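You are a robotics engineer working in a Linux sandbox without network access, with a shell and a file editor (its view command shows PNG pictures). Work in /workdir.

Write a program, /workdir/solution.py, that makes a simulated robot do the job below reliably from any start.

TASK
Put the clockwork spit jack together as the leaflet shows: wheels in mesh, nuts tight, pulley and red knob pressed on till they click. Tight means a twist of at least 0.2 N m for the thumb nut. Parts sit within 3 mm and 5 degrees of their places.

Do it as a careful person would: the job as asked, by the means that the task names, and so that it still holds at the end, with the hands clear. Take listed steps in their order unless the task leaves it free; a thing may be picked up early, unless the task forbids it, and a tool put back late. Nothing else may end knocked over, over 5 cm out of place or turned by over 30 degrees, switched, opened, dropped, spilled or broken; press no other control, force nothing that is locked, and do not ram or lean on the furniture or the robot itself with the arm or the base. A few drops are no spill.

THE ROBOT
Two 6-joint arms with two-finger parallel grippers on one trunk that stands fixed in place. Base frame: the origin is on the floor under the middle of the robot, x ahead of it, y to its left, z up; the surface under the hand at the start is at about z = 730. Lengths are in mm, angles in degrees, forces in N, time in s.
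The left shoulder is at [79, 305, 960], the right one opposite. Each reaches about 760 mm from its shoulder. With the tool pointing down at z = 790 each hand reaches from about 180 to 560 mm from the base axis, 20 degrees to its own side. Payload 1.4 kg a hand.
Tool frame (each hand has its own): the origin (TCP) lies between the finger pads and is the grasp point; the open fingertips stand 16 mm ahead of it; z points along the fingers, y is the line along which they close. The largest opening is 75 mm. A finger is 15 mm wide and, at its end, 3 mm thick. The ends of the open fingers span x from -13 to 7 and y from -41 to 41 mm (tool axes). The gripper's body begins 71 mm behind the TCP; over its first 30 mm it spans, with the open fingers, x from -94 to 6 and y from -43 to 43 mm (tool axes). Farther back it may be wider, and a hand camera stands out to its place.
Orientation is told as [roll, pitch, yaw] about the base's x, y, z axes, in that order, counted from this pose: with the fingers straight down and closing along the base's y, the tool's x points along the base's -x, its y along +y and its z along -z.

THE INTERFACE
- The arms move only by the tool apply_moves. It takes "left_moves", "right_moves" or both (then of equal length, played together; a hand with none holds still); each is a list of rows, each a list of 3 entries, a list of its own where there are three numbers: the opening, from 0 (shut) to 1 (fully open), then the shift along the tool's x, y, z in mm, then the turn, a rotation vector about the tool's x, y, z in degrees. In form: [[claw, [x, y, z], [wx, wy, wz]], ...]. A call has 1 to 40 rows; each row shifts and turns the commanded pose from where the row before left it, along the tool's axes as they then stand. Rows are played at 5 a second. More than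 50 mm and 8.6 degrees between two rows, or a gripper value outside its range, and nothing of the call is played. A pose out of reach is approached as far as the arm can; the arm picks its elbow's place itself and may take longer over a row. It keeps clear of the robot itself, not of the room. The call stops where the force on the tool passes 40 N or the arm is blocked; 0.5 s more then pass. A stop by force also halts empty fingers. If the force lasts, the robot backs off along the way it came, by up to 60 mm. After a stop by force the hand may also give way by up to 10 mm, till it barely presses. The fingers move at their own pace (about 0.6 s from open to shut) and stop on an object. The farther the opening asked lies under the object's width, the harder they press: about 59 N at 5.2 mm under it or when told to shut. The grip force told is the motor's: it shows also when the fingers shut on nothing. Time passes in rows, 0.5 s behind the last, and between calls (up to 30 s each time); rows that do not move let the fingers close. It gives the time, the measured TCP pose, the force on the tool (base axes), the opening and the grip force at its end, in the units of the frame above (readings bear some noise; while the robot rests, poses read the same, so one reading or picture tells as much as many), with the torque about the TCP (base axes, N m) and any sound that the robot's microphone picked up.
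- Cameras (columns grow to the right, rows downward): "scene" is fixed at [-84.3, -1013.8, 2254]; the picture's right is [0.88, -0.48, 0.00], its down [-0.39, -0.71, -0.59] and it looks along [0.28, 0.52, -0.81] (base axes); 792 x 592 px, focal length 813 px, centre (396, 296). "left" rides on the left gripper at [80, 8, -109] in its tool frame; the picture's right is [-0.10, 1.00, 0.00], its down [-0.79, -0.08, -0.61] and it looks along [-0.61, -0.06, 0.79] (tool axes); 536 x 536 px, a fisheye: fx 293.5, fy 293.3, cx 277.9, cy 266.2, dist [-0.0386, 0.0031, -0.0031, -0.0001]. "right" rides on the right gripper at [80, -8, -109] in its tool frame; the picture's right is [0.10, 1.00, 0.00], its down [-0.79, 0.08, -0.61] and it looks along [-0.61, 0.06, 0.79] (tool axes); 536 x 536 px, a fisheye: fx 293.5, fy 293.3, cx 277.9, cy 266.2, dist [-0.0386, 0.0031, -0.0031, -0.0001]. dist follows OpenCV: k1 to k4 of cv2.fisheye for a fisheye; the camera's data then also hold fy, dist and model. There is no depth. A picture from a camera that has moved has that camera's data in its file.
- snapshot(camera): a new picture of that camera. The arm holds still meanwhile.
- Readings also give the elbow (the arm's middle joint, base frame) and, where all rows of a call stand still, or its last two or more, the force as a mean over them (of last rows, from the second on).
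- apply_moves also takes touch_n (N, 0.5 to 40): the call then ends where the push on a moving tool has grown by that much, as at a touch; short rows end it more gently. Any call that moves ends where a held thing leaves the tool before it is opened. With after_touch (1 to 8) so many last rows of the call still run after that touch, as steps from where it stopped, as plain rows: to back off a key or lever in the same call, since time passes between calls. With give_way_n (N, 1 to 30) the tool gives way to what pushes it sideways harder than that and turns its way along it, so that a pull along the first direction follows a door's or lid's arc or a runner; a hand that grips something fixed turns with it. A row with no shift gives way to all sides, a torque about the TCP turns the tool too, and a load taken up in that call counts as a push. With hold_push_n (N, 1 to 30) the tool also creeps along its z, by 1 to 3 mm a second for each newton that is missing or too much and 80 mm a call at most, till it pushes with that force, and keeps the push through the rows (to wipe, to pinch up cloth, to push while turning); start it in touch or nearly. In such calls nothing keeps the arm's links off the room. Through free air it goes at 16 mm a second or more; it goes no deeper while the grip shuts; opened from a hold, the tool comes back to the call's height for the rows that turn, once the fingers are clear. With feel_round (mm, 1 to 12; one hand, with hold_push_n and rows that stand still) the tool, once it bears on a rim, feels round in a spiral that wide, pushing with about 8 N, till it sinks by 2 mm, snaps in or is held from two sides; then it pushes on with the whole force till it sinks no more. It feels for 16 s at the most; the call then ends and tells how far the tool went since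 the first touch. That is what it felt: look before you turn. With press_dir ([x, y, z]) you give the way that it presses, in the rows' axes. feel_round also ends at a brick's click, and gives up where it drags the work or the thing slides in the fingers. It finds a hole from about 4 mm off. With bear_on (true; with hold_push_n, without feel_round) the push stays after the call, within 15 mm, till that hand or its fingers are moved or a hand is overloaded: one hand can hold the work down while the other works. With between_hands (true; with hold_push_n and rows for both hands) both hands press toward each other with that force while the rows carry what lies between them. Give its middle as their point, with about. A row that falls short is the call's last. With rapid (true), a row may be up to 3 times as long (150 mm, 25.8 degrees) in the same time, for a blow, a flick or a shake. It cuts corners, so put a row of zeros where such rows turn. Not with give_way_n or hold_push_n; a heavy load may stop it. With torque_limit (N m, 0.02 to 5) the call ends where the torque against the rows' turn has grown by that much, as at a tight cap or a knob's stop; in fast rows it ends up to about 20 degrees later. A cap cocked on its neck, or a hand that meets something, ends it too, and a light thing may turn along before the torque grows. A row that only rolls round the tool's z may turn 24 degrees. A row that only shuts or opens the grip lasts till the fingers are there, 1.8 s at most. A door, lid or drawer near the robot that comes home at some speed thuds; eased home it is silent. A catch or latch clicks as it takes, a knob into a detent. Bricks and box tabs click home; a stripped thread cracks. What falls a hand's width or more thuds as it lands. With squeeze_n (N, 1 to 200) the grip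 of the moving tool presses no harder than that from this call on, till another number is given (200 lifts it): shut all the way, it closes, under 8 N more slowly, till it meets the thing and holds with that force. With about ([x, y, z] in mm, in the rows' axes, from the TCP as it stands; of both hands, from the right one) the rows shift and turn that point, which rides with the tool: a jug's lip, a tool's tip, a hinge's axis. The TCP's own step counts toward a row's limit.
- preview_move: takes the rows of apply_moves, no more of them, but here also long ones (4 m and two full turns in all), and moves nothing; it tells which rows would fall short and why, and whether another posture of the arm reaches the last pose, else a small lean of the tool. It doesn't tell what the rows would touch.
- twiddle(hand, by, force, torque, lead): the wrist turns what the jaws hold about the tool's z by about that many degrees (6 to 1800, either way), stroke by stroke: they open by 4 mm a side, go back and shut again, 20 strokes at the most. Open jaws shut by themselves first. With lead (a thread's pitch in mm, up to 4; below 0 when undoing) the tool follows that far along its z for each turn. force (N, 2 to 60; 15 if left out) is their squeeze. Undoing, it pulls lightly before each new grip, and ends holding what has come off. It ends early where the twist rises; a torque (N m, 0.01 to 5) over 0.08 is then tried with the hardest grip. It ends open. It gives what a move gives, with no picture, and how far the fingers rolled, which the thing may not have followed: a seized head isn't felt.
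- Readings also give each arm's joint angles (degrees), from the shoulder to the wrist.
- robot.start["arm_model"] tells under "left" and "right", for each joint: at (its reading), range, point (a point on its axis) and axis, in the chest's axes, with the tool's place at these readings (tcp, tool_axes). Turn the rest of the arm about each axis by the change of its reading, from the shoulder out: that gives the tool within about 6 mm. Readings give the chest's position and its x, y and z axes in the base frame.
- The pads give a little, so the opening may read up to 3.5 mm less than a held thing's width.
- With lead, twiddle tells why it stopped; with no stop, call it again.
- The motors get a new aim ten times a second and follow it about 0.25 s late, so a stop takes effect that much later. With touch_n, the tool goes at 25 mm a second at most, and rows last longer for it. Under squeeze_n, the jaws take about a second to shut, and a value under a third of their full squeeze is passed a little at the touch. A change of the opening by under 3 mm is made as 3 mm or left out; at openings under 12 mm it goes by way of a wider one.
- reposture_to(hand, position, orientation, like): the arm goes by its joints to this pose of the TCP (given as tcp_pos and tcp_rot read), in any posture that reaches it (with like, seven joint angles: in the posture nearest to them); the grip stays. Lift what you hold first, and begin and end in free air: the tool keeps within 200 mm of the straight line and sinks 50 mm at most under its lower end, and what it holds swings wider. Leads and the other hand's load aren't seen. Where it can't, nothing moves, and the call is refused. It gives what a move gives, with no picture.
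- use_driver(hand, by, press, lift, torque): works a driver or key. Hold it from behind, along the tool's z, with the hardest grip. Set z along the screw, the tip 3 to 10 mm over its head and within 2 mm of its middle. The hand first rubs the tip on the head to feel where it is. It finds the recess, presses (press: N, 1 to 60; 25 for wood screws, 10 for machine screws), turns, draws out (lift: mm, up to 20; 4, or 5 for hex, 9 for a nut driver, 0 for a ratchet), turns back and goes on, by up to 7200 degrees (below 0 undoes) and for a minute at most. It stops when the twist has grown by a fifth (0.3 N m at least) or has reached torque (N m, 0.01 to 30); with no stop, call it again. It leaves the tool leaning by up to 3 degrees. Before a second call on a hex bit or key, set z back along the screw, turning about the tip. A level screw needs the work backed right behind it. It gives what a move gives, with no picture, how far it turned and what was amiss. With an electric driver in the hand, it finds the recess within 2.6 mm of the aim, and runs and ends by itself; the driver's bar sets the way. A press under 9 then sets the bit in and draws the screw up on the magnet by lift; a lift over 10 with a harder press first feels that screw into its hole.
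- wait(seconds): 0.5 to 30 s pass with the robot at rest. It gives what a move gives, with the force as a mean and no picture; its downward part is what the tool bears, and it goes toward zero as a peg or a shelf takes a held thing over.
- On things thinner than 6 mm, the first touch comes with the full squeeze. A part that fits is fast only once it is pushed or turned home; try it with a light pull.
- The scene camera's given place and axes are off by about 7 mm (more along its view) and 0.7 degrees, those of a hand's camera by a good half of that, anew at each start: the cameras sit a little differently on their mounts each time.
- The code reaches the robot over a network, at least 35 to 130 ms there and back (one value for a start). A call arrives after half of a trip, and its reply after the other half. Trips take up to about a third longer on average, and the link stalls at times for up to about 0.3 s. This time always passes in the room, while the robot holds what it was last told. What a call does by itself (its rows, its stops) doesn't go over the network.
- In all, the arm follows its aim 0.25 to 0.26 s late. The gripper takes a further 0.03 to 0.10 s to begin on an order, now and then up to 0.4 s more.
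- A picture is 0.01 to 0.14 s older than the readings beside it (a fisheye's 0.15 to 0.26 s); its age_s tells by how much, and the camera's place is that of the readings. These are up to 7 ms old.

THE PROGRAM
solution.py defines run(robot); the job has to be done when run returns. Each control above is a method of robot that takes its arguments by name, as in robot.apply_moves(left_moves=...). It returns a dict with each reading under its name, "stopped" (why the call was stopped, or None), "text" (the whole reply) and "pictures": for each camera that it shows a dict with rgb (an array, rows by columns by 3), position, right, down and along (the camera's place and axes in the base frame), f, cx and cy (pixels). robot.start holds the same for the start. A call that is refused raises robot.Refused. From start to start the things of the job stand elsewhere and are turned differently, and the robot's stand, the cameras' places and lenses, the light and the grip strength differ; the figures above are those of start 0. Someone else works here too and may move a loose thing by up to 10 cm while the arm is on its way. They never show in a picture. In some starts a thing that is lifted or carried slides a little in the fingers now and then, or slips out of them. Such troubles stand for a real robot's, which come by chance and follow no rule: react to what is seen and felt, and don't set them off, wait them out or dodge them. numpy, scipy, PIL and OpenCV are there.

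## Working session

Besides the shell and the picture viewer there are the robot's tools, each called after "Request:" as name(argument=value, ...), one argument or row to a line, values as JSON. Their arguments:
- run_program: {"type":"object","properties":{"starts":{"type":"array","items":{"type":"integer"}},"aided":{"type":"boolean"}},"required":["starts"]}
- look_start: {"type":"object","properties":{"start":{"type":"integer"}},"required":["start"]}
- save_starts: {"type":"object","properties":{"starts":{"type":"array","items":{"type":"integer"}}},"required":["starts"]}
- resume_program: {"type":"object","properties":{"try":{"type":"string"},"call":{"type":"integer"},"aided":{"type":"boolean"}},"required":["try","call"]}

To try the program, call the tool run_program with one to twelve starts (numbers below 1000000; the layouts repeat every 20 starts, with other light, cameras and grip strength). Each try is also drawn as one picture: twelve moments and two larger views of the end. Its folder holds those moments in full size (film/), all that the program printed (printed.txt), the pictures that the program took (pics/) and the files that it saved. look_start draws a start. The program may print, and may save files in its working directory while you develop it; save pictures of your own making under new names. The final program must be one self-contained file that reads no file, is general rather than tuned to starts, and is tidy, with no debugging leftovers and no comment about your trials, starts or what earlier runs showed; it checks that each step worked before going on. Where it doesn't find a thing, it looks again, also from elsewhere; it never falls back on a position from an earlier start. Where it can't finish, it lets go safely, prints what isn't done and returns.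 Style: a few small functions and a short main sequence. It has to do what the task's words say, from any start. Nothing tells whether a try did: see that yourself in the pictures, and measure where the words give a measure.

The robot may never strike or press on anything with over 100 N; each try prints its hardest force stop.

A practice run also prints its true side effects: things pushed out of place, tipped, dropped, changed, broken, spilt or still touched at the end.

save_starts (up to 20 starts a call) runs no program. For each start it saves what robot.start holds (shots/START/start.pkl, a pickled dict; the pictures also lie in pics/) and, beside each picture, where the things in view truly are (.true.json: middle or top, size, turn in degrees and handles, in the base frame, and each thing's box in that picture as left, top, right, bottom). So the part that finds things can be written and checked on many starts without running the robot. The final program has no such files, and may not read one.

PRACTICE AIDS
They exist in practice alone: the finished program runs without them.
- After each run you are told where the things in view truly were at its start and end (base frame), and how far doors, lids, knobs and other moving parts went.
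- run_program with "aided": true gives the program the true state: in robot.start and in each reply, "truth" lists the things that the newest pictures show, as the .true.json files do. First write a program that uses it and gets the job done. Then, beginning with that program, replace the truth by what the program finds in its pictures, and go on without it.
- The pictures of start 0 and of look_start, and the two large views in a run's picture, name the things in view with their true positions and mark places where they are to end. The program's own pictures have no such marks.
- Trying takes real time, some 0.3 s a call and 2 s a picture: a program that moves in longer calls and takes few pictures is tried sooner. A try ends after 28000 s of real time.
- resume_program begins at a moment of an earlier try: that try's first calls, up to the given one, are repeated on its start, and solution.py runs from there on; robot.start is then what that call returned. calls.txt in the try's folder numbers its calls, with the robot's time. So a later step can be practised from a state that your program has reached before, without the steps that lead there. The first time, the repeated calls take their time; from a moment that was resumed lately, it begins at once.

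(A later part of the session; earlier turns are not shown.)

```bash
cd /workdir && cat src/70_handle.py src/75_seat.py
```

```text
# ---------------------------------------------------------------- picking up and putting down

IN_HAND = np.array([2.0, 0.5, 1.0, 0.7, 1.5, 1.0])    # doubts on a held part's pose, in the tool's axes
SLID = np.array([3.0, 0.5, 3.0, 0.7, 6.0, 1.0])


def between_pads(held, grasp):
    """A part's pose in the tool's axes once the pads have squared it."""
    held = pose(R=swing(held[:3, :3] @ grasp.T[:3, 1], np.array([0, 1.0, 0]))) @ held
    return pose([0, -carry(held, grasp.T[:3, 3])[1], 0]) @ held


def in_hand(arm, view):
    """Measures how a part lies in the fingers, where it may have slid."""
    kind, tool, expected = arm.thing.kind, arm.tool(), arm.part
    clue = Evidence(view, carry(expected, kind.shape.middle), (), cell_for(kind))
    slides = np.array(list(product(range(-6, 7, 2), range(-8, 13, 2), range(-18, 19, 6))))
    poses = np.array([tool @ pose([x, 0, z], turn([0, 1, 0], tilt)) @ arm.held for x, z, tilt in slides])
    slid = poses[np.argmax(clue.support(kind, poses)[:, SHIFT, SHIFT] * (1 - np.linalg.norm(slides / [60, 100, 150], axis=1)))]
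    tried = []
    for guess, spread, usual in (expected, IN_HAND, 1.8), (slid, SLID, 1):
        T, share, _ = fit(kind.shape, guess, [view], trust_about(guess, tool, spread))
        tried.append((usual * (share * max(clue.support(kind, T[None])[0, SHIFT, SHIFT], 0) + 25), T))
    say('in hand', *[(round(m / u - 25), gap(inverse(tool) @ T, arm.held)) for (m, T), u in zip(tried, (1.8, 1))], 'SLID' * int(tried[1][0] > tried[0][0]))
    T = max(tried, key=lambda pair: pair[0])[1]
    snap(view, carry(T, kind.shape.middle), kind.shape.radius + 20, [(kind.shape, T)], 'hand')
    arm.held = inverse(tool) @ T


def approach(bench, arm, thing, grasp):
    """Brings the open hand over a part and makes sure of its pose."""
    tool = arm.wish = thing.T @ grasp.T
    rise = max(25, carry(thing.T, thing.shape.corners)[:, 2].max() + 8 - carry(tool, fingers(0).corners)[:, 2].min())
    bench.go(arm, eased(arm, raised(tool, rise)), bench.relief().opening_at(tool, grasp.width))
    view = arm.look()
    merit, T = confirm(bench, thing, [view])
    say('approach', thing.kind.name, arm.side, round(merit), T is not None and gap(T, thing.T), grasp.width, grasp.T[:3, 3], grasp.T[:3, 2])
    snap(view, thing.middle, thing.shape.radius + 25, [(thing.shape, thing.T if T is None else T)], f'pick {merit:.0f}')
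    if merit < LIKELY or thing.kind.apart(T, thing.T)[0] > 6:
        thing.sure = False
        raise Stuck(f"the {thing.kind.name} isn't where it was")
    thing.T = T


def pick(bench, arm, thing, grasp):
    """Takes a part up till it hangs clear."""
    approach(bench, arm, thing, grasp)
    tool, thing.sure, thing.origin = thing.T @ grasp.T, False, thing.T if thing.origin is None else thing.origin
    arm.move(raised(tool, 14), 8)
    arm.settle(raised(tool, 12), 1.5)
    arm.move(tool, 4)
    miss = arm.settle(tool, 1.5, tries=3)
    say('at', miss, arm.bias)
    arm.grip(0, squeeze_n=60)
    if abs(arm.width + 1.5 - grasp.width) > 3.5:
        raise Stuck(f"the fingers missed the {thing.kind.name}")
    bench.things.remove(thing)
    arm.thing, arm.held, arm.clicked = thing, between_pads(inverse(arm.tool()) @ thing.T, grasp), False
    if thing is not bench.frame:    # which is too heavy to be held still at arm's length
        arm.move(eased(arm, raised(tool, bench.relief().rise(*thing.body))), 6)
        in_hand(arm, arm.look())


def steer(arm, goal, offset, step=3.0):
    """Moves a held part toward an offset from a pose; gives the offset that it gets to."""
    arm.move(pose(offset) @ goal @ inverse(arm.held), step)
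    return (arm.part - goal)[:3, 3]


def withdraw(bench, arm, rise):
    """Opens the fingers, draws them out from under whatever overhangs them, and lifts the hand."""
    arm.grip(bench.relief().opening_at(arm.tool(), arm.width + 1.5))
    if arm.tool()[2, 2] > -0.8 and bench.relief().hand_room(arm.tool()[None], arm.width)[0] < -3:
        arm.move(eased(arm, raised(arm.tool() @ pose([0, 0, -30]), 2)), 6)
    arm.move(eased(arm, raised(arm.tool(), rise)), 6)


def let_go(bench, arm, T):
    """Eases off and leaves a part, which is taken to be at this pose."""
    thing, arm.thing = arm.thing, None
    arm.relax()
    thing.T = T
    bench.things.append(thing)
    withdraw(bench, arm, max(25, carry(T, thing.shape.corners)[:, 2].max() + 6 - carry(arm.tool(), fingers(0).corners)[:, 2].min()))


def put_down(bench, arm, end):
    """Sets a held part down on the table or the mat."""
    bench.go(arm, raised(end, 20) @ inverse(arm.held))
    in_hand(arm, arm.look())
    end = arm.thing.kind.nearest(end, arm.part)
    steer(arm, end, 8 * UP, 5)
    at = steer(arm, end, -3 * UP, 2)
    if at[2] < -1.5 or arm.force[2] < 1:
        at = steer(arm, end, [*at[:2], at[2] - 4], 2)
    say('down', gap(arm.part, end), arm.force)
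    arm.thing.sure = upright(end, 2)
    let_go(bench, arm, pose([*at[:2], 0]) @ end)


def fetch(bench, choose, goal):
    """Takes up a part, if need be by way of other places, so that it can be put at the goal; gives the arm that holds it."""
    for _ in range(5):
        thing = choose()
        if not thing.sure:
            inspect(bench, thing)
        arm, grasp, stops = plan(bench, thing, goal)
        pick(bench, arm, thing, grasp)
        stop, end = next_stop(bench, arm, stops)
        if stop is goal:
            return arm
        put_down(bench, arm, end)
    raise Stuck(f"the {thing.kind.name} doesn't come to lie right")


def recover(bench):
    """After a mishap: leaves both hands empty and in free air, and makes sure of the frame."""
    for arm in bench.arms:
        thing, arm.push = arm.thing, 0.0
        arm.shunned, arm.wish = arm.shunned + [arm.wish] * (arm.wish is not None), None
        if thing and arm.width > 1.2:
            with suppress(Stuck):
                arm.move(eased(arm, raised(arm.tool(), bench.relief().rise(thing.shape, arm.part))), 6)
                thing.T = arm.part
                spots = free_spots(bench, None, max(55, round(thing.shape.radius))) * (thing.kind is not bridge)
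                put_down(bench, arm, next_stop(bench, arm, [*rests(thing, spots, True), Stop(thing.origin[None], REGRASP, 25, False)])[1])
        if arm.thing is bench.frame:
            thing.T = level(arm.part, MAT_TOP)
            bench.things.append(thing)
        elif arm.thing:
            bench.lost[thing.kind] = arm.tool()[:3, 3]
        if thing:
            thing.sure, arm.thing = False, None
        if arm.claw == 0 or bench.relief().hand_room(arm.tool()[None], arm.width)[0] < 3:
            withdraw(bench, arm, 40)
    if not bench.frame.sure:
        find_jack(bench)
    find_missing(bench)
# ---------------------------------------------------------------- putting parts on their pegs

HOME = 2.7     # a part that comes this near to its height is down
TIGHT = 0.42   # the twist on a nut to go for, with the wrist's friction


def seat_pose(frame_pose, seat, yaw=0.0):
    return frame_pose @ pose([*seat.at, seat.height], turn(UP, yaw))


def seat_stop(bench, seat):
    poses = np.concatenate([seat_pose(bench.frame.T, seat, yaw) @ seat.kind.twins for yaw in seat.yaws])
    return Stop(poses, 0.0, bench.relief().rise(seat.kind.shape, poses[0]), True)


def jack_in(bench, view, without=None):
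    """The frame's pose as one view shows it; a part to do without counts only as being in the way."""
    jack, blockers = bench.jack(without), [without.body] if without else []
    trust = trust_about(bench.frame.T, view.T, [1.5, 1.5, 1.5, 0.3, 0.3, 0.3])
    spread = np.linalg.inv(trust) + np.diag(np.square([5, 5, 0, 0, 0, 3]))
    T, share, _ = fit(jack, bench.frame.T, [view], np.linalg.inv(spread), (6, 4, 3, 2, 1.5, 1, 1, 0.7, 0.7), blockers)
    say('jack', round(share, 2), gap(T, bench.frame.T))
    snap(view, bench.frame.middle, 130, [(jack, T), *blockers], f'jack {share:.2f}')
    if share < 0.32:
        bench.frame.sure = False
        raise Stuck("the frame isn't where it was")
    return T


def follow_jack(bench, view, without=None):
    """Takes over where a view shows the jack to stand, but not how aslant; gives the pose as seen."""
    seen = jack_in(bench, view, without)
    bench.move_jack(nudged(bench.frame.T, gap(seen, bench.frame.T) * [1, 1, 1, 0, 0, 1]))
    return seen


def height_over(bench, thing, views):
    """How much higher a part on the jack sits than it should, the share of its edges that the views show there, and its pose."""
    for view in views:
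        view.T = bench.frame.T @ inverse(jack_in(bench, view, thing)) @ view.T
    bodies, spread = bench.bodies_near(thing.middle, thing), np.array([0.7, 0.7, 1.5, 0.7, 0.7, 3])
    fits = [fit(thing.shape, raised(thing.T, height), views, spread, (2, 1.5, 1, 0.7), bodies) for height in range(0, 13, 3)]
    T, share, _ = max(fits, key=lambda found: found[1] - (found[0] - thing.T)[2, 3] / 300)
    say('height', thing.kind.name, len(views), [(round(f[1], 2), (f[0] - thing.T)[2, 3].round(1)) for f in fits], gap(T, thing.T))
    snap(views[0], thing.middle, thing.shape.radius + 25, [(thing.shape, T)], f'seated {share:.2f}')
    return carry(T - thing.T, thing.shape.corners)[:, 2].max(), share, T


def check_seat(bench, thing, views):
    """Makes sure that a part sits where it is taken to, looking again where the views leave doubt; a nut is taken to be as high as it is seen."""
    height, share, T = height_over(bench, thing, views) if views else (0, 0, None)
    if height > HOME - 0.5 or share < 0.3:
        height, share, T = height_over(bench, thing, look_round(bench, thing.middle, 170))
    if share < 0.2:
        bench.things.remove(thing)
        bench.lost[thing.kind] = thing.middle
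        raise Stuck(f"the {thing.kind.name} isn't on its peg")
    if height > HOME:
        thing.T, thing.sure, thing.seat = T, True, thing.seat if thing.kind is nut else None
        raise Stuck(f"the {thing.kind.name} sits too high")


def hover(bench, arm, seat):
    """Hangs a held part over its peg and measures both; gives the pose that it is to end in."""
    stop, goal = next_stop(bench, arm, [seat_stop(bench, seat)])
    place = inverse(bench.frame.T) @ goal
    bench.go(arm, eased(arm, raised(goal, stop.rise + 6) @ inverse(arm.held)))
    view = arm.look()
    in_hand(arm, view)
    arm.thing.T = arm.part
    return seat.kind.nearest(follow_jack(bench, view, arm.thing) @ place, arm.part)


def tap_in(arm, seat, goal):
    """Taps a part on its peg's tip, each time at the likeliest place, till it slips over it; gives its offset from the goal then."""
    tip, errors = raised(goal, seat.lead), np.stack(np.meshgrid(*[np.arange(-6, 6.1, 0.5)] * 3, indexing="ij"), -1)
    along = errors @ unit(tip[:3, 3] - (arm.tool() @ arm.mount())[:3, 3])    # a camera errs most along its line of sight
    odds = (1 + ((errors ** 2).sum(-1) - along ** 2) / 6 + along ** 2 / 24) ** -3.5
    aside = 0.0
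    for _ in range(round(20 / seat.catch ** 2) + 8):
        rim = (odds * errors[..., 2]).sum() / odds.sum()
        wish = errors[:, :, 0, :2].reshape(-1, 2)[cv2.GaussianBlur(odds.sum(2), (0, 0), 2).argmax()] + aside
        steer(arm, tip, [*wish, rim + 4])
        arm.settle(pose([*wish, rim + 3]) @ tip @ inverse(arm.held), 1.0, arm.held[:3, 3], 2)
        at = steer(arm, tip, [*wish, rim - 5], 2)
        if at[2] < rim - 1.5:
            at = steer(arm, tip, [*at[:2], rim - 9], 2)
        caught, below = 0.9 * np.exp(-((errors - at)[..., :2] ** 2).sum(-1) ** 2 / seat.catch ** 4) + 0.003, errors[..., 2] - at[2]
        inside = odds * caught * (1 + (np.minimum(below, 7) - seat.sink) ** 2 / 3) ** -3
        if np.linalg.norm(at[:2] - wish) > 9:
            break
        odds = odds * (1 - caught) * (1 + below ** 2 / 3) ** -3
        say('tap', wish, round(rim, 1), at, arm.force, (inside.sum() / odds.sum()).round(2))
        if inside.sum() > 4 * odds.sum():
            return at + seat.lead * UP
        aside = 2.5 * (inside.sum() > 0.5 * odds.sum() and not aside)    # where it may be in, a tap beside the hole tells the tip's height
        odds += inside
    raise Stuck(f"the {seat.kind.name} doesn't find its peg")


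def slide_home(arm, goal, at):
    """Lowers a part along its peg; where it catches, a toothed one is turned to and fro and any other shifted."""
    toothed = arm.thing.kind in (large_wheel, small_wheel, fly)
    for k in range(13):
        twist = (-1) ** k * ((k + 1) // 2 % 3) * (8 if toothed else 1.5 if arm.thing.kind is bridge else 0)
        aside, turned = turn(UP, 135 * k)[:2, 0] * min(2 * k, 4) * (not toothed), goal @ pose(R=turn(UP, twist))
        for height in np.r_[np.arange(at[2] - (12 if k == 0 else 5), 6, -12), -4 if k == 0 else -2]:
            at = steer(arm, turned, [*0.7 * at[:2] + aside, height])
            say('slide', twist, aside, round(height), at, gap(arm.part, goal)[3:], arm.force)
            if at[2] > height + 4:
                break
        if np.linalg.norm(at[:2]) > 12:
            break
        if at[2] < HOME and (k > 2 or arm.thing.kind is not bridge):
            return
    raise Stuck(f"the {arm.thing.kind.name} doesn't go home")


def press_home(arm, goal, at):
    """Presses a part on, harder and harder, till it clicks."""
    for arm.push in range(6, 31, 3):
        at = steer(arm, goal, at - UP)
        say('press', arm.push, at, arm.force)
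        if arm.clicked:
            return
    raise Stuck(f"the {arm.thing.kind.name} doesn't click")


def mount(bench, arm, seat):
    """Puts the part in a hand on its seat; a nut only on top of its thread."""
    thing, goal = arm.thing, hover(bench, arm, seat)
    at = tap_in(arm, seat, goal)
    if seat.kind in (pulley, knob):
        press_home(arm, goal, at)
    elif seat.kind is not nut:
        slide_home(arm, goal, at)
    say('end', gap(arm.part, goal))
    yaw = heading((inverse(bench.frame.T) @ arm.part)[:3, 0]) if len(seat.yaws) > 1 else seat.yaws[0]
    let_go(bench, arm, raised(seat_pose(bench.frame.T, seat, yaw), (seat.lead - seat.sink) * (seat.kind is nut)))
    thing.seat = seat
    check_seat(bench, thing, [arm.look()])
    return thing


def sweep(bench, arm, thing):
    """The longest run of free tool poses that grip a nut and go clockwise round it, 8 degrees apart."""
    grip, turns = pose([0, 0, 22], FINGERS_DOWN), np.arange(0, 720, 8)
    poses = np.array([thing.T @ pose(R=turn(UP, -angle)) @ grip for angle in turns])
    free = (arm.ease(poses) > 5) & (bench.relief(without=thing).hand_room(poses, 36) > 1.0)
    ends = np.flatnonzero(np.diff(np.r_[0, free, 0])).reshape(-1, 2)
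    first, last = ends[np.diff(ends).argmax()] if len(ends) else (0, 0)
    return poses[first:min(last, first + 30)]


def twist_on(arm, thing):
    """The torque about a nut's axis that the hand bears."""
    return arm.torque[2] + np.cross(arm.tool()[:3, 3] - thing.T[:3, 3], arm.force)[2] / 1000


def regrip(arm, poses, squeeze):
    """Turns the open hand back through the poses and shuts it at the first."""
    here = np.argmin([np.linalg.norm(arm.solve(T) - arm.joints) for T in poses])
    arm.follow([arm.solve(T) for T in poses[here::-1]], free=True)
    if np.linalg.norm(arm.settle(poses[0], 1.5, tries=2)) > 6:
        raise Stuck("the fingers don't get round the nut")
    arm.grip(0, squeeze_n=squeeze)
    if abs(arm.width - 24.5) > 3.5:
        raise Stuck("the fingers missed the nut")


def ease_off(arm):
    arm.relax()
    arm.grip(35)


def tighten(arm, thing, poses):
    """Turns a nut on by small steps, feeling the twist; tells whether it is tight."""
    regrip(arm, poses, 60)
    twists = []
    for angle in range(4, min(8 * len(poses), 81), 4):
        arm.follow([arm.solve(nudged(poses[0], np.r_[0, 0, 0, -angle * UP], thing.T[:3, 3]))])
        twists.append(twist_on(arm, thing))
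        if twists[-1] > TIGHT:
            break
    say('tighten', np.round(twists, 2).tolist())
    ease_off(arm)
    return min(twists[-2:]) > 0.75 * TIGHT


def screw_down(bench, thing):
    """Spins a nut down its thread, stroke by stroke, and tightens it."""
    arm = max(bench.arms, key=lambda arm: len(sweep(bench, arm, thing)) - np.linalg.norm(arm.tool()[:3, 3] - thing.middle) / 100)
    if len(poses := sweep(bench, arm, thing)) < 6:
        raise Stuck("there is no room to turn a nut")
    bench.go(arm, raised(poses[len(poses) // 2], 30), 35)
    follow_jack(bench, arm.look())
    poses, turned, home = sweep(bench, arm, thing), 0, seat_pose(bench.frame.T, thing.seat)
    arm.settle(raised(poses[len(poses) // 2], 15), 1.5)
    arm.move(poses[len(poses) // 2], 4)
    while turned < 9 * 360:
        regrip(arm, poses, 25)
        stopped = arm.follow([arm.solve(raised(T, -1.5 * (turned < 360) - k / 45)) for k, T in enumerate(poses)], torque_limit=0.15)
        stroke = 8 * np.argmin([np.linalg.norm(arm.solve(T) - arm.joints) for T in poses]) + 8
        say('stroke', turned, stroke, stopped, (arm.tool() - poses[0])[:3, 3], arm.force, twist_on(arm, thing).round(2))
        ease_off(arm)
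        turned += stroke
        thing.T = raised(thing.T, -min(stroke / 360, (thing.T - home)[2, 3]))
        poses = sweep(bench, arm, thing)
        likely = stopped and (stroke < 40 or (thing.T - home)[2, 3] < 2.5)
        if (likely or turned > 7 * 360) and tighten(arm, thing, poses):
            thing.T = home
            arm.move(raised(arm.tool(), 30), 6)
            return check_seat(bench, thing, [arm.look()])
    arm.move(raised(arm.tool(), 30), 6)
    height, _, T = height_over(bench, thing, look_round(bench, thing.middle, 170))
    if height > 4.5:
        thing.T, thing.sure, thing.seat = T, False, None
    raise Stuck("a nut doesn't come tight")
```

```bash
cd /workdir && cat src/62_look.py src/80_main.py src/90_run.py
```

```text
# ---------------------------------------------------------------- finding things

SURE, LIKELY = 30, 14    # merits of a match
DISCS = {nut: 9.5, ratchet: 4.5, pulley: 6.5, knob: 7}    # parts that look much the same turned over about this height
ROUND_FRAME = [((-120, 120, 250), -60), ((-220, 0, 200), 0), ((-100, -60, 260), 60), ((-40, 200, 230), 60), ((-200, 150, 330), -30), ((-60, 40, 240), -90)]


def overlaps(kind, T, bodies):
    """Whether a part at this pose would lie inside one of the bodies."""
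    points = carry(T, kind.shape.skin(4.0))
    return any((shape.distance(carry(inverse(B), points)) < -1).mean() > 0.08 for shape, B in bodies)


def squared(T, views):
    """The ratchet's pose, turned by whole teeth till its square hole lies as the views show it."""
    flat, corners = np.add.outer(np.arange(-8, 8.1, 0.4), 1j * np.arange(-8, 8.1, 0.4)), 0
    for view in views:
        seen = fit(RATCHET, T, [view], np.array([1.5, 1.5, 1, 0.5, 0.5, 1]), (2, 1.5, 1, 0.7))[0]
        face = np.dstack([flat.real, flat.imag, np.full(flat.shape, 9.0 * (carry(inverse(T), view.eye)[2] > 4.5))])
        grey = sample(view.rgb, view.project(carry(seen, face))).mean(2)
        hollow = np.abs(grey - np.median(grey[np.abs(flat) > 5.5])) * (np.abs(flat) < 6)
        hollow = np.minimum(hollow, np.median(hollow[np.abs(flat) < 3]))
        offset = flat - np.average(flat, weights=hollow ** 2 + 1e-9)
        corners -= (hollow * np.exp(4j * np.angle(offset) - (np.abs(offset) - 3.7) ** 2 / 1.6)).sum()
    return T @ pose(R=turn(UP, 30 * round(np.angle(corners, deg=True) / 120)))


def borne_out(kind, T, view):
    """How much the finer edges of a disc speak for its pose, and the shade in its bore if that is open below only."""
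    T = fit(kind.shape, T, [view], np.array([1.5, 1.5, 1.5, 4, 4, 4]), (2, 1.5, 1, 1, 0.7, 0.7))[0]
    found, count = view.pull(kind.shape, T, (), 0.7)[2:]
    ring = np.array([turn(UP, angle)[:, 0] for angle in range(0, 360, 30)]) * kind.shape.radius
    bore, face = np.median(sample(view.rgb, view.project(carry(T, [0.12 * ring, 0.5 * ring]))).mean(2), 1)
    shown = kind in (pulley, knob) and unit(T[:3, 3] - view.eye) @ T[:3, 2] > 0.25
    return found - 0.3 * count + shown * 30 * (min(np.log((face + 5) / (bore + 5)), 0.6) - 0.25)


def turned_over(kind, T, views):
    """By how much the views bear out a disc's pose better if it is turned over."""
    over = [T @ pose([0, 0, 2 * DISCS[kind]], OVER @ turn(UP, yaw)) for yaw in (0, 10, 20)[:3 if kind is ratchet else 1]]
    poses = [fit(kind.shape, guess, views, np.array([2, 2, 2, 6, 6, 6]), (2, 1.5, 1, 1))[0] for guess in [T, *over]]
    merits = [sum(borne_out(kind, guess, view) for view in views) + 3 * guess[2, 2] for guess in poses]
    say('way up', kind.name, round(angle_between(T[:3, 2], UP)), len(views), np.round(merits))
    return max(merits[1:]) - merits[0]


def examine(bench, kind, point, views, floors=()):
    """How much speaks for a part that lies anyhow near a point, on the table or at one of the given heights, and its pose."""
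    views, bodies, R = best_views(views, point), bench.bodies_near(point), attitudes(kind)
    floors = [*floors, *[MAT_TOP + BLOCKS[2]] * (kind is bridge), *bench.floors(point)]
    merit, T = recognise(kind, R, point, floors, views, bodies) if views else (0, None)
    if merit > LIKELY / 2 and kind in DISCS and turned_over(kind, T, views) > 0:
        merit, T = recognise(kind, R[R[:, :, 2] @ T[:3, 2] < -0.9], carry(T, kind.shape.middle), floors, views, bodies)
    if T is None or overlaps(kind, T, bodies + [(MAT_SHAPE, raised(bench.mat.T, -2)), (LEAFLET, bench.mat.T)]):
        return 0, None
    T = raised(T, max(0, TABLE_TOP - carry(T, kind.shape.corners)[:, 2].min()))
    return merit, squared(T, views) if kind is ratchet else kind.nearest(T, pose()) if kind is pillar else T


def confirm(bench, thing, views):
    """How much speaks for a thing lying about as it did, and its pose now."""
    R = np.array([turn(UP, angle) @ thing.T[:3, :3] for angle in (0, -5, 5, -10, 10)])
    merit, T = recognise(thing.kind, R, thing.middle, [carry(thing.T, thing.shape.corners)[:, 2].min()], views, bench.bodies_near(thing.middle, thing))
    return (0, None) if T is None else (merit, thing.kind.nearest(T, thing.T))


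def guesses_from(bench, views, clear):
    """For each heap in the views that is so clear, the best match of each missing kind: its rough merit, kind and middle."""
    grid = carry(bench.mat.T, np.stack(np.meshgrid(np.arange(-330, 125, 3), np.arange(-550, 551, 3), [0], indexing="ij"), -1)[:, :, 0])
    heaps, found = clutter(views, grid, [bench.mat.body] + [thing.body for thing in bench.things]), []
    peaks = (heaps == cv2.dilate(heaps, np.ones((7, 7)))) & (heaps > clear)
    for centre in grid[1:-1, 1:-1][peaks[1:-1, 1:-1]] + 13 * UP:
        bodies = bench.bodies_near(centre)
        if all(shape.distance(carry(inverse(T), centre - np.outer([0, 6, 20], UP))).min() > 9 for shape, T in bodies):
            clues = [Evidence(view, centre, bodies) for view in best_views(views, centre)]
            for kind in bench.missing if clues else []:
                poses, scores = matches(kind, attitudes(kind), bench.floors(centre), clues)
                found.append((0.55 * scores[0], kind, carry(poses[0], kind.shape.middle)))
    return found


def take_stock(bench, views, guesses, least):
    """Adds those of the missing parts that the views show near the guesses, the surest first."""
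    queue = [(*guess, None, None) for guess in guesses]
    while queue := sorted((entry for entry in queue if entry[0] > least and entry[1] in bench.missing), key=lambda entry: entry[0]):
        merit, kind, point, T, neighbours = queue.pop()
        bodies = bench.bodies_near(point, reach=45)
        if neighbours == len(bodies):
            bench.things.append(Thing(kind.shape, T, kind))
            bench.things[-1].sure = upright(T, 2) and merit > SURE
            say('found', kind.name, round(merit), point, round(angle_between(T[:3, 2], UP)))
        elif all(shape.distance(carry(inverse(B), point[None]))[0] > 2 for shape, B in bodies):
            merit, T = examine(bench, kind, point, views)
            if T is not None:
                point = carry(T, kind.shape.middle)
                queue.append((merit, kind, point, T, len(bench.bodies_near(point, reach=45))))


def review(bench, views):
    """Forgets the loose parts that the views show to be gone."""
    for thing in bench.loose:
        near = [view for view in best_views(views, thing.middle, 4) if np.linalg.norm(view.eye - thing.middle) < 320]
        if len(near) > 1 and sum(view.sees(thing.middle[None], bench.bodies_near(thing.middle, thing))[0] for view in near) > 1:
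            merit = confirm(bench, thing, near)[0]
            say('review', thing.kind.name, round(merit))
            if merit < LIKELY:
                bench.things.remove(thing)


def survey(bench, depths):
    """Pictures of the whole length of the mat, at these distances beyond its middle."""
    views = []
    for arm in bench.arms[::-1]:
        side = np.sign(arm.base[1])
        for row, y in enumerate((70, 250, 430)):
            for column, x in enumerate(depths[::(-1) ** row]):
                for aside in (-100, 100)[::(-1) ** column]:
                    views += bench.look_at(arm, carry(bench.mat.T, [x, side * y, 0]), np.array([-60 if aside * x > 0 else 20, side * aside, 215]))
    return views


def look_round(bench, point, height):
    """Pictures of a point from four sides."""
    arm = min(bench.arms, key=lambda arm: np.linalg.norm(arm.base - point))
    outward = heading(point - arm.base)
    offsets = [turn(UP, outward + angle) @ [0.55 * height, 0, height] for angle in (30, 120, 210, 300)]
    return [steadied(view, bench.mat) for offset in offsets for view in bench.look_at(arm, point, offset)]


def inspect(bench, thing):
    """Looks closely at a part whose pose is in doubt."""
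    views, low = look_round(bench, thing.middle, 160), carry(thing.T, thing.shape.corners)[:, 2].min()
    floors = [low] * int(low > MAT_TOP + 5)
    bench.things.remove(thing)
    merit, T = examine(bench, thing.kind, thing.middle, views, floors)
    if merit > LIKELY:
        merit, T = max((merit, T), examine(bench, thing.kind, carry(T, thing.shape.middle), views, floors), key=lambda found: found[0])
    say('inspect', thing.kind.name, round(merit), T is not None and (thing.kind.apart(T, thing.T), round(angle_between(T[:3, 2], UP))))
    snap(views[0], thing.middle, thing.shape.radius + 25, [(thing.shape, thing.T if T is None else T)], f'inspect {merit:.0f}')
    if merit < LIKELY:
        bench.lost[thing.kind] = thing.middle
        raise Stuck(f"the {thing.kind.name} isn't where it was")
    thing.T, thing.sure = T, True
    bench.things.append(thing)


def find_jack(bench):
    """Looks for the frame, with all that sits on it, round the place where it last was."""
    kind, middle = Kind("jack", bench.jack(), frame.weight, [], [0]), bench.frame.middle
    views, tried = look_round(bench, middle, 260), []
    for x, y in product(range(-110, 111, 55), repeat=2):
        clues = [Evidence(view, middle + [x, y, 0], (), cell_for(kind)) for view in views]
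        poses, scores = matches(kind, attitudes(kind), (MAT_TOP, TABLE_TOP), clues)
        tried.append((scores[0], poses[0]))
    fits = [fit(kind.shape, T, views, np.array([6, 6, 6, 3, 3, 4]), (6, 4, 3, 2, 1.5, 1, 1)) for _, T in sorted(tried, key=lambda pair: -pair[0])[:5]]
    T, share, _ = max(fits, key=lambda found: found[1])
    say('find jack', [round(f[1], 2) for f in fits], gap(T, bench.frame.T))
    snap(views[0], carry(T, FRAME.middle), 140, [(kind.shape, T)], f'refound {share:.2f}')
    if share < 0.3:
        raise Stuck("the frame is nowhere to be seen")
    bench.move_jack(level(T, min(MAT_TOP, TABLE_TOP, key=lambda floor: abs(floor - T[2, 3]))) if upright(T, 2) else T)
    bench.frame.sure = True


def search(bench, kind):
    """Looks for a part: round the place where it was lost, then all over the table."""
    views, count = [], len([thing for thing in bench.things if thing.kind is kind])
    stages = [(lambda: look_round(bench, np.r_[bench.lost.pop(kind)[:2], MAT_TOP], 215), 0.5, SURE)] * (kind in bench.lost)
    for look, clear, least in stages + [(lambda: [steadied(view, bench.mat) for view in survey(bench, (-230, -100, 60))], 0.58, SURE), (list, 0.4, LIKELY)]:
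        views += look()
        review(bench, views)
        take_stock(bench, views, guesses_from(bench, views, clear), least)
        if len([thing for thing in bench.things if thing.kind is kind]) > count:
            return
    raise Stuck(f"a {kind.name} is nowhere to be seen")


def find_missing(bench):
    """Searches for the parts whose places aren't known, so that nothing is put down on them."""
    for kind in bench.missing:
        if kind in bench.missing:
            with suppress(Stuck):
                search(bench, kind)


def recalibrate(bench, views, sightings):
    calibrate(bench.arms, sightings)
    for view in views:
        view.arm.own(view, view.q, view.width)


def first_sight(bench):
    """Finds each camera's place on its mount, and about where the frame stands."""
    best = (None, 0.0)
    for x, y in (540, 60), (560, 220), (640, 0):
        for arm in bench.arms:
            side = np.sign(arm.base[1])
            for view in bench.look_at(arm, np.array([x, side * y, MAT_TOP]), np.array([-170, side * 120, 290])):
                arm.grip(15)
                find_mount(arm, [view, arm.look()])
                best = max(best, find_frame(arm.own(view, view.q, view.width)), key=lambda found: found[1])
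        if best[1] > 0.4:
            return best[0][:3, 3]
    raise Stuck("the frame is nowhere to be seen")


def get_bearings(bench):
    """Calibrates the arms and their cameras on the frame and the mat, and takes stock of the parts."""
    target, views = first_sight(bench) + 20 * UP, []
    for arm, (offset, roll) in product(bench.arms, ROUND_FRAME):
        side = np.sign(arm.base[1])
        views += bench.look_at(arm, target, np.multiply(offset, [1, side, 1]), roll * side)
    found = [(view, T, information) for view in views for T, share, information in [find_frame(view)] if share > 0.4]
    found = [(view, T, information) for view, T, information in found if sum(T[:3, 0] @ other[:3, 0] for _, other, _ in found) > 0]
    if len(found) < 4:
        raise Stuck("the frame doesn't show clearly")
    bench.frame.T = level(found[0][1], MAT_TOP)
    recalibrate(bench, views, [Sighting(view, bench.frame, inverse(view.T) @ T, information) for view, T, information in found])
    recalibrate(bench, views, sightings_of(bench.frame, views))
    bench.mat.T = find_mat(views, bench.frame.T[:3, 3])[0]
    views += survey(bench, (-100, 60))
    for _ in range(2):
        near = [view for view in views if np.linalg.norm(view.eye - bench.frame.middle) < 400]
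        recalibrate(bench, views, sightings_of(bench.frame, near) + sightings_of(bench.mat, views, [bench.frame.body]))
    for arm in bench.arms:
        arm.white = white_of([view for view in views if view.arm is arm][-6:], bench.mat)
    bench.things, bench.frame.sure, views = [bench.frame], True, [steadied(view, bench.mat) for view in views]
    take_stock(bench, views, [(np.inf, bridge, carry(bench.mat.T, BLOCKS))], SURE)
    take_stock(bench, views, guesses_from(bench, views, 0.58), LIKELY)
    find_missing(bench)
# ---------------------------------------------------------------- the job

TRIES = 8    # for each step


def whole_jack():
    return Shape(FRAME.placed(pose()), *[seat.kind.shape.placed(seat_pose(pose(), seat, seat.yaws[0])) for seat in SEATS])


def footing(T, point):
    """How far a point lies outside the frame's plate, with the frame at T."""
    return np.linalg.norm(np.maximum(np.abs(carry(inverse(T), point)[:2]) - FRAME.corners.max(0)[:2], 0))


def in_the_way(bench, site):
    """A loose part that would lie too near the jack on this site to be taken up with ease."""
    for thing in bench.loose:
        distance = footing(site, thing.middle) - thing.shape.radius
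        if distance < 100:
            plain = taking(bench, bench.relief(), thing.kind, thing.T @ thing.kind.twins)[0].min()
            beside = taking(bench, Relief([bench.mat, Thing(whole_jack(), site), *bench.loose]), thing.kind, thing.T @ thing.kind.twins)[0].min()
            if distance < 12 or beside > plain + REGRASP:
                return thing


def choose_site(bench):
    """The frame's place for the work: on the bare table within easy reach of both hands, with few parts in the way."""
    sites = [pose([x, y, TABLE_TOP], turn(UP, heading(bench.mat.T[:3, 0]) - 90)) for x in range(280, 351, 5) for y in range(-60, 61, 10)]
    sites = [T for T in sites if 70 - TABLE_HALF[0] < carry(inverse(bench.mat.T), T[:3, 3])[0] < -195]
    return min(sites, key=lambda T: np.linalg.norm(T[:2, 3] - SITE) / 60
               + sum(np.clip((60 - footing(T, thing.middle)) / 30, 0, 1) for thing in bench.loose))


def bring_frame(bench):
    """Clears a place in front of the robot and carries the frame there."""
    site = choose_site(bench)
    while thing := in_the_way(bench, site):
        stops = list(rests(thing, free_spots(bench, thing), False))
        aside = Stop(np.concatenate([stop.poses for stop in stops]), np.concatenate([stop.extra for stop in stops]), 25, False)
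        arm = fetch(bench, lambda: thing, aside)
        put_down(bench, arm, next_stop(bench, arm, [aside])[1])
    yaws = np.arange(0, 360, 15)
    poses = np.array([site @ pose(R=turn(UP, yaw)) for yaw in yaws])
    free = (bench.relief(bench.frame).room(poses, FRAME.skin(6.0)) > 4) | (yaws % 180 == 0)
    goal = Stop(poses[free], np.where(yaws % 180, 3 * REGRASP + np.abs(wrap(yaws, 180)) / 10, yaws / 90)[free], 45, False)
    while min(frame.apart(bench.frame.T, T) @ np.array([1, 4]) for T in poses[::12]) > 40:
        arm = fetch(bench, lambda: bench.frame, goal)
        put_down(bench, arm, next_stop(bench, arm, [goal])[1])
        follow_jack(bench, arm.look())


def part_for(bench, seat):
    """The handiest loose part for a seat."""
    if not any(thing.kind is seat.kind for thing in bench.loose):
        search(bench, seat.kind)
    place = seat_pose(bench.frame.T, seat)[:3, 3]
    return min((thing for thing in bench.loose if thing.kind is seat.kind), key=lambda thing: np.linalg.norm(thing.middle - place))


def fill(bench, seat):
    """Puts a part on a seat and makes it fast."""
    if thing := next((thing for thing in bench.seated if thing.seat == seat), None):
        check_seat(bench, thing, [])
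    else:
        thing = mount(bench, fetch(bench, lambda: part_for(bench, seat), seat_stop(bench, seat)), seat)
    if seat.kind is nut:
        screw_down(bench, thing)


def persist(bench, step, *arguments):
    """Does a step, beginning anew with empty hands where something goes amiss."""
    for arm in bench.arms:
        arm.wish, arm.shunned = None, []
    for tries in range(TRIES):
        try:
            if tries:
                recover(bench)
            return step(bench, *arguments)
        except Stuck as trouble:
            say('TROUBLE', trouble)
            if tries == TRIES - 1:
                raise
def run(robot):
    bench = Bench(robot)
    try:
        get_bearings(bench)
        persist(bench, bring_frame)
        for seat in SEATS:
            persist(bench, fill, seat)
    except (Stuck, robot.Refused) as trouble:
        print(f"Not done, as {trouble}:", ", ".join(seat.kind.name for seat in SEATS if seat not in [thing.seat for thing in bench.seated]))
        with suppress(Stuck):
            recover(bench)
    for arm in bench.arms:
        with suppress(Stuck):
            bench.park(arm)
```

```bash
cd /workdir && cat src/25_models.py; cat t/common.py; cat dry.py; cat ed.py; cat tr.sh l.sh
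```

```text
TABLE_TOP, MAT_TOP = 730.0, 742.0
TABLE_HALF = np.array([355, 590])    # how far the table goes from the mat's middle
PLATE = 13.0    # height of the frame's plate top over its feet
STUDS = [(-88.0, 40.0), (-88.0, -40.0), (90.0, 0.0)]
ARBOR, PINS = (-52.9, 0.0), [(-12.8, 9.0), (18.3, -6.9), (46.9, 5.0)]

FRAME = Shape(rounded(block(-107.1, 107.3, -57.4, 57.2, 7.6, 12.4, BLACK)), block(-25.3, 49.6, -51.8, -38.3, 12.4, 12.7, BRASS),
              *[lathe([2.7, 12.4, 2.7, 84.5, 1.3, 86.2], STEEL, at, sides=12) for at in STUDS],
              *[lathe([3, 12.4, 3, 57.7, 1.6, 60.1], STEEL, at, sides=12) for at in PINS],
              lathe([4, 12.4, 4, 74.5], STEEL, ARBOR, sides=12), block(ARBOR[0] - 3, ARBOR[0] + 3, -3, 3, 74.5, 94.4, STEEL))
PEGS = [(-97.7, -267.1, 6), (-97.7, -208.5, 6), (-97.7, -151, 6), (-29.4, -321.6, 9.5), (-96.7, 159.7, 7), (-96.7, 217.7, 7), (-96.7, 279.9, 13),
        (-96.7, 335.4, 13), (-96.7, 390.5, 13), (-34.5, 418.6, 13), (-29.4, 354.7, 13), (-24.4, 272.2, 13), (-4.4, 180, 13)]
BLOCKS = (40.6, -324.3, 12)    # where the bridge lies on its two blocks
MAT_SHAPE = Shape(rounded(block(-124.2, 124.2, -440, 440, -10, -0.2, MAT)), *[unseen(block(12, 70, y - 6, y + 6, 0, 12, PEG)) for y in (-393, -236)],
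                  *[rounded(lathe([2.5, 0, 2.5, height - 1, 1.5, height], PEG, (x, y), sides=8)) for x, y, height in PEGS])
LEAFLET = Shape(stack([[[x, y, z] for x, y in [(front, -500), (300, -500), (300, 500), (front, 500)]] for front, z in ((160, 0), (250, 300))], MAT))
UNSEEN = Shape(block(250, 700, -700, 700, TABLE_TOP, 840, MAT))    # the room that things may take before they are found
PLATFORM = Shape(block(140, 164, -440, 440, 800, 895, BLACK))    # the front of the robot's own
DECK = PLATE + 56 + 4.9    # height of the bridge's top
PAWL_PIN, BELL_POST = (-80.1, -8.1), (44.5, 0.0)
ON_EDGE = turn([1, 0, 0], 90)


def wheel(inner, root, tip, low, high):
    return [lathe([root, low, root, high], BRASS, sides=28), hole(inner, high), unseen(lathe([tip, low + 1, tip, high - 1], BRASS, solid=False))]


def saw(tip, root, height):
    outline = [radius * turn(UP, 30 * k + lead)[:, 0] for k in range(12) for radius, lead in ((root, -1), (tip, 0))]
    return stack([np.add(outline, z * UP) for z in (0, height)], BLUE, solid=False)


BARREL = Shape(lathe([26.3, 0, 26.3, 18], BLACK, sides=28), lathe([29.4, 18, 29.4, 23.5], BRASS, sides=28), lathe([8, 23.5, 8, 55], STEEL),
               hole(4, 55), unseen(lathe([34, 19, 34, 23], BRASS, solid=False)))
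LARGE_WHEEL = Shape(lathe([6.3, 0, 6.3, 27], STEEL), unseen(lathe([10.5, 18, 10.5, 24], STEEL)), *wheel(19, 23.3, 28, 27, 31),
                    lathe([7.8, 31, 7.8, 55], BRASS), lathe([4.9, 55, 4.9, 69, 3.6, 71], STEEL))
SMALL_WHEEL = Shape(lathe([6.3, 0, 6.3, 34], STEEL), unseen(lathe([10.5, 26, 10.5, 32], STEEL)), *wheel(15, 19.3, 24, 34, 38),
                    lathe([7.8, 38, 7.8, 55], BRASS))
FLY = Shape(lathe([6.2, 0, 6.2, 43], STEEL), unseen(lathe([10.5, 33, 10.5, 40], STEEL)), lathe([6.2, 43, 6.2, 55], BRASS),
            block(6.2, 21.2, -0.9, 0.9, 43, 55, COPPER), block(-21.2, -6.2, -0.9, 0.9, 43, 55, COPPER))
PILLAR = Shape(lathe([7.9, 0, 7.9, 5, 6.3, 7, 6.3, 14, 7.6, 28, 6.3, 42, 6.3, 49, 7.9, 51, 7.9, 56], STEEL), hole(3.3, 56), hole(3.3, 0, facing=-1))
BRIDGE = Shape(block(-102, -72.1, -51.8, 51.8, 0, 4.9, BRASS), block(-72.1, 104.3, -18.4, 18.9, 0, 4.9, BRASS),
               *[hole(3.5, 4.9, at) for at in STUDS], hole(4.5, 4.9, ARBOR), hole(5.9, 4.9, PINS[0]),
               lathe([2.5, 4.9, 2.5, 16.5, 1.3, 18], STEEL, PAWL_PIN, sides=12), lathe([4.8, 4.9, 4.8, 26.2], STEEL, BELL_POST, sides=12),
               lathe([2.9, 26.2, 2.9, 43.5, 1.5, 45.2], STEEL, BELL_POST, sides=12))
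NUT = Shape(lathe([7.4, 0, 7.4, 4], BRASS), lathe([12.6, 4, 12.6, 15], BRASS), hole(3, 15), hole(3.8, 0, facing=-1))
RATCHET = Shape(saw(15.8, 13.2, 9), unseen(lathe([13, 0, 13, 9], BLUE)), hole(3.7, 9, sides=4), hole(3.7, 0, facing=-1, sides=4))
PAWL = Shape(lathe([6, 0, 6, 9], STEEL), slab([(4, -4), (22.3, -1.5), (22.3, 1.5), (4, 4)], 0, 9, STEEL), hole(2.9, 9), hole(2.9, 0, facing=-1))
KEY = Shape(lathe([6.2, 0, 6.2, 20, 4, 24], BLACK), *[ring(9, 2.3, pose([x, 0, 31.2], ON_EDGE), BLACK) for x in (-11.1, 11.1)])
PULLEY = Shape(lathe([15.1, 0, 15.1, 1.2, 10.5, 6.5, 15.1, 11.8, 15.1, 13], BEECH, sides=24), hole(5, 0, facing=-1))
BELL = Shape(lathe([24.7, 0, 24.2, 5, 22.7, 10, 19, 15, 12.5, 18.5, 7.9, 19.6], BRONZE, sides=28), lathe([7.9, 19.6, 7.9, 30.4], BRONZE), hole(3.1, 30.4))
KNOB = Shape(lathe([6.6, 0, 6.6, 12, 4.4, 14.8, 1.8, 15.7], RED), hole(3, 0, facing=-1))

# A finger from root to tip: height along the tool's z, far and near side (x), inner and outer face (y).
FINGER_RINGS = [(-63.7, -75, 8.5, 5.0, 23.6), (-51.2, -54.5, 9.2, 1.8, 21.7), (-12.6, -26, 8.0, 0.4, 6.7), (9, -8, 7.5, 0, 3.3),
                (16, -2.8, 6.8, 0, 2.5)]
PALM = Shape(block(-100, 12, -66, 66, -130, -61, FINGER))
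WRIST = Shape(block(-96, 9, -62, 62, -105, -61, FINGER), lathe([45, -260, 45, -105], FINGER, (-44, 0), sides=8),
              block(0, 70, -20, 20, -150, -115, FINGER), block(62, 106, -28, 28, -140, -95, FINGER))


@cache
def fingers(opening, margin=0.0):
    """Both fingers in the tool's axes, thicker by a margin on all sides."""
    return Shape(*[stack([[[x, side * (opening / 2 + y), z + margin * (z > 0)]
                           for x, y in [(far - margin, inner - margin), (near + margin, inner - margin),
                                        (near + margin, outer + margin), (far - margin, outer + margin)][::side]]
                          for z, far, near, inner, outer in FINGER_RINGS], FINGER) for side in (1, -1)])
import pickle,time,sys,io,glob,traceback,os,resource
np.set_printoptions(precision=1,suppress=True,linewidth=220,legacy='1.25')
cv2.setNumThreads(1)
G=globals()
class Rec:
    def __init__(s,robot,n=0): s.r=robot; s.start=robot.start; s.Refused=robot.Refused; s.n=n; s.f=open('log.txt','w',buffering=1); s.truth=robot.start.get('truth') or []; G['LOG']=s; s.clock=0
    def say(s,*a): print(f'[{s.n}]',*a,file=s.f)
    def __getattr__(s,name):
        def call(**k):
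            try: r=getattr(s.r,name)(**k)
            except s.Refused as e: s.say('!! REFUSED',name,str(e)[:200]); raise
            s.n+=name!='preview_move'
            if r.get('truth'): s.truth=r['truth']
            if name!='snapshot':
                side=k.get('hand') or ('left' if 'left_moves' in k else 'right'); o={a:b for a,b in k.items() if 'moves' not in a} if name!='reposture_to' else 'anchor'; s.clock=r.get('clock')
                extra=[l for l in r['text'].split('\n') if l and 'joints allow' not in l and 'stops so far' not in l and not l.startswith(('left_','right_','clock','chest','truth'))]
                s.say(side[0],len(k.get(side+'_moves',[])),o or '',r.get(side+'_tcp_pos'),'F',r.get(side+'_wrist_force'),'M',r.get(side+'_torque'),'w',r.get(side+'_gripper_width'),r.get(side+'_gripper_force'),'!! '*bool(extra)+' | '.join(extra)[:300])
            return r
        return call
def say(*a): LOG.say('##',*a)
class Pk(pickle.Pickler):
    def persistent_id(s,o):
        if isinstance(o,(Rec,)): return 'LOG'
        if isinstance(o,Seat): return ('seat',SEATS.index(o))
        if isinstance(o,(type,Shape,Kind)):
            for k,v in G.items():
                if v is o: return k
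class Upk(pickle.Unpickler):
    def persistent_load(s,k): return SEATS[k[1]] if isinstance(k,tuple) else G[k]
def keep(name,o):
    o.known=(None,None)
    for a in o.arms: a.picture=dict(a.picture,rgb=np.zeros((536,536,0),np.uint8))
    Pk(open(f'{name}.pk','wb')).dump((LOG.n,o)); say('=====',name,'clock',LOG.clock,'cpu',round(time.process_time()),'MB',resource.getrusage(0).ru_maxrss//1024,time.strftime('%H:%M'))
def back(robot,path):
    Rec(robot); LOG.n,o=Upk(open(path,'rb')).load()
    for a in o.arms: a.clicked=False; a.wish=None; a.shunned=[]
    return o
def snap(v,c,half,things,name):
    c=np.array(c,float); z=unit(c-v.eye); x=unit(np.cross(z,UP)) if abs(z[2])<0.97 else unit(np.cross(v.T[:3,1],z)); y=np.cross(z,x); scale=150/half
    a,b=np.meshgrid((np.arange(300)-150)/scale,(np.arange(300)-150)/scale); im=cv2.remap(v.rgb,v.project(c+a[...,None]*x+b[...,None]*y).astype(np.float32),None,cv2.INTER_CUBIC)
    im=(255*(im/255)**.65).astype(np.uint8); L=np.linalg.norm(c-v.eye)
    for k,(s,T) in enumerate(things):
        for p in v.trace(s,T,[t for j,t in enumerate(things) if j!=k],2.5)[0]-v.eye:
            u=int(round(p@x/(p@z)*L*scale+150)); w=int(round(p@y/(p@z)*L*scale+150))
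            if 0<=u<299 and 0<=w<299: im[w:w+1+(half<60),u:u+1+(half<60)]=[(0,255,0),(255,0,255),(0,255,255),(255,0,0)][k%4]
    cv2.putText(im,f'{LOG.n} {name}',(2,14),0,.5,(255,255,0),1); cv2.imwrite(f'x{LOG.n:04d}_{name.split()[0]}.jpg',im[...,::-1])
    with open('views.pk','ab') as f: pickle.dump((LOG.n,name,v.arm.side,v.q,v.width,v.T,[T for s,T in things],LOG.truth),f)
_persist=persist
def persist(bench,step,*a):
    keep('s%d'%SEATS.index(a[0]) if a else step.__name__,bench); return _persist(bench,step,*a)
_run=run
def run(robot):
    try: _run(Rec(robot))
    except Exception: say('CRASH',traceback.format_exc()); raise
    say('===== finished',LOG.clock,round(time.process_time()),time.strftime('%H:%M'))
def resume(robot,path,last=17):
    B=back(robot,path); name=os.path.basename(path)[:-3]; first=int(name[1:]) if name[0]=='s' else 0
    try:
        if name=='bring_frame': persist(B,bring_frame)
        for seat in SEATS[first:last]: persist(B,fill,seat)
        keep('s%d'%last,B)
    except Exception: say('CRASH',traceback.format_exc()); raise
    for a in B.arms: B.park(a)
_follow=Arm.follow
def follow_logged(s,path,claw=None,free=False,**o):
    q0,j0,lead0,bias0,aim0=s.q.copy(),s.joints.copy(),s.lead.copy(),s.bias.copy(),s.aim.copy()
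    r=_follow(s,path,claw,free,**o)
    with open('arm.pk','ab') as f: pickle.dump((LOG.n,s.side,free,bool(r),q0,j0,lead0,bias0,aim0,np.array(path[-8:]),len(path),s.aim,s.lead,s.q,s.joints,s.thing and s.thing.kind.name,s.force,s.torque),f)
    return r
Arm.follow=follow_logged
"""planner dry run on stored stock"""
from dev import *
import dev,time,sys
def dry(n):
    A,V,F,M,th=cached(n); B=Bench.__new__(Bench); B.arms=list(A.values()); B.mat=Thing(MAT_SHAPE,M); B.frame=Thing(FRAME,F,frame); B.known=(None,None); B.lost={}
    B.things=[B.frame]+[Thing(K[k].shape,T,K[k]) for k,T in pickle.load(open(f'v/S{n}.pkl','rb')) if k!='frame']
    for t in B.things: t.T=raised(t.T,max(0,TABLE_TOP-carry(t.T,t.shape.corners)[:,2].min()))
    out=[]; t0=time.time()
    def fetch(choose,goal):
        txt=''
        for it in range(5):
            thing=choose(); tilt=round(angle_between(thing.T[:3,2],UP))
            arm,grasp,stops=plan(B,thing,goal)
            c=hardship(arm,B.relief(),[grasp],thing.T[None],25)[0,0]
            B.things.remove(thing); arm.thing,arm.held,arm.width=thing,inverse(grasp.T),grasp.width-1
            stop,end=next_stop(B,arm,stops); c2=hardship(arm,B.relief(),[grasp],end[None],stop.rise,stop.final)[0,0]
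            txt+=f"T{tilt}{arm.side[0]}:{c:.0f}/{c2:.0f}{'^'*int(not stop.final and end[2,3]>790)} "
            arm.thing=None; thing.T=end if stop.final or not upright(end,thing.kind.lean+1) else level(end,carry(end,thing.shape.corners)[:,2].min()); B.things.append(thing)
            if stop is goal:
                if it or c+c2>5: out.append(thing.kind.name+' '+txt)
                return thing
        raise Stuck('no end '+txt)
    site=choose_site(B); out.append(f'site {site[:2,3]}')
    try:
        while thing:=in_the_way(B,site):
            stops=list(rests(thing,free_spots(B,thing),False))
            aside=Stop(np.concatenate([s.poses for s in stops]),np.concatenate([s.extra for s in stops]),25,False)
            out.append('aside '+thing.kind.name); fetch(lambda:thing,aside)
        yaws = np.arange(0, 360, 15); poses = np.array([site @ pose(R=turn(UP, yaw)) for yaw in yaws])
        free = (B.relief(B.frame).room(poses, FRAME.skin(6.0)) > 4) | (yaws % 180 == 0)
        goal = Stop(poses[free], np.where(yaws % 180, 3 * REGRASP + np.abs(wrap(yaws, 180)) / 10, yaws / 90)[free], 45, False)
        for _ in range(3):
            if min(frame.apart(B.frame.T, T) @ np.array([1, 4]) for T in poses[::12]) > 40: fetch(lambda:B.frame,goal); out.append(f'yaw {heading(B.frame.T[:3,0]):.0f}')
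    except Stuck as e: out.append('STUCK '+str(e)); B.frame.T=site
    for seat in SEATS:
        try:
            thing=fetch(lambda:part_for(B,seat),seat_stop(B,seat)); thing.seat=seat
            if seat.kind is nut:
                L=max(len(sweep(B,a,thing)) for a in B.arms)
                if L<20: out.append(f'sweep {L}')
        except Stuck as e:
            out.append('STUCK '+str(e))
            for a in B.arms: a.thing=None
    print(n,f'{time.time()-t0:.0f}s',' | '.join(out),flush=True)
for n in map(int,sys.argv[1:]): dry(n)
import glob
def sub(old,new,count=1):
    hits=[f for f in sorted(glob.glob('/workdir/src/*.py')) if old in open(f).read()]
    assert len(hits)==1 and (count!=1 or open(hits[0]).read().count(old)==1),(len(hits),old)
    s=open(hits[0]).read(); open(hits[0],'w').write(s.replace(old,new))
def fn(name,new):
    """replaces a top-level function (or a method, given with its indent) by new text"""
    import re
    ind=name[:len(name)-len(name.lstrip())]; name=name.strip()
    pat=re.compile(rf'^{ind}def {name}\(.*?(?=^\s{{0,{len(ind)}}}[^\s]|\Z)' if 0 else rf'^{ind}def {name}\([^\n]*\n(?:{ind}    [^\n]*\n|\n(?={ind}    ))*',re.M)
    hits=[f for f in sorted(glob.glob('/workdir/src/*.py')) if pat.search(open(f).read())]
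    assert len(hits)==1,(name,hits)
    s=open(hits[0]).read(); assert len(pat.findall(s))==1,name
    open(hits[0],'w').write(pat.sub(lambda m:(new.strip('\n')+'\n') if new else '',s))
#!/bin/bash
# tr.sh run : checkpoints and troubles, repeats folded
for d in /workdir/runs/$1*; do echo "--- ${d##*/}"; grep -E "TROUBLE|CRASH|SLID|!!|=====" $d/log.txt | grep -v "torque" | grep -v "!! [^|]*stops so far[^|]*$" | sed -E 's/## in hand.*SLID/SLID/; s/ [lr] [0-9]+ .*!! / /; s/## TROUBLE //; s/heard: //' | cut -c1-70 | awk '/=====/{printf "%s%s ", $4,$1; last=""; next}{n=$1; $1=""; if($0!=last) printf "<%s%s> ", n,$0; else printf "+"; last=$0}'; echo; done
L() { awk -F"[][]" -v a=$2 -v b=$3 '$2>=a && $2<=b' /workdir/runs/$1/log.txt | sed -E "s/!! stops so far: [0-9]+(, the hardest at [0-9]+ N)? *$//; s/array//g" | cut -c1-${4:-170}; }
```

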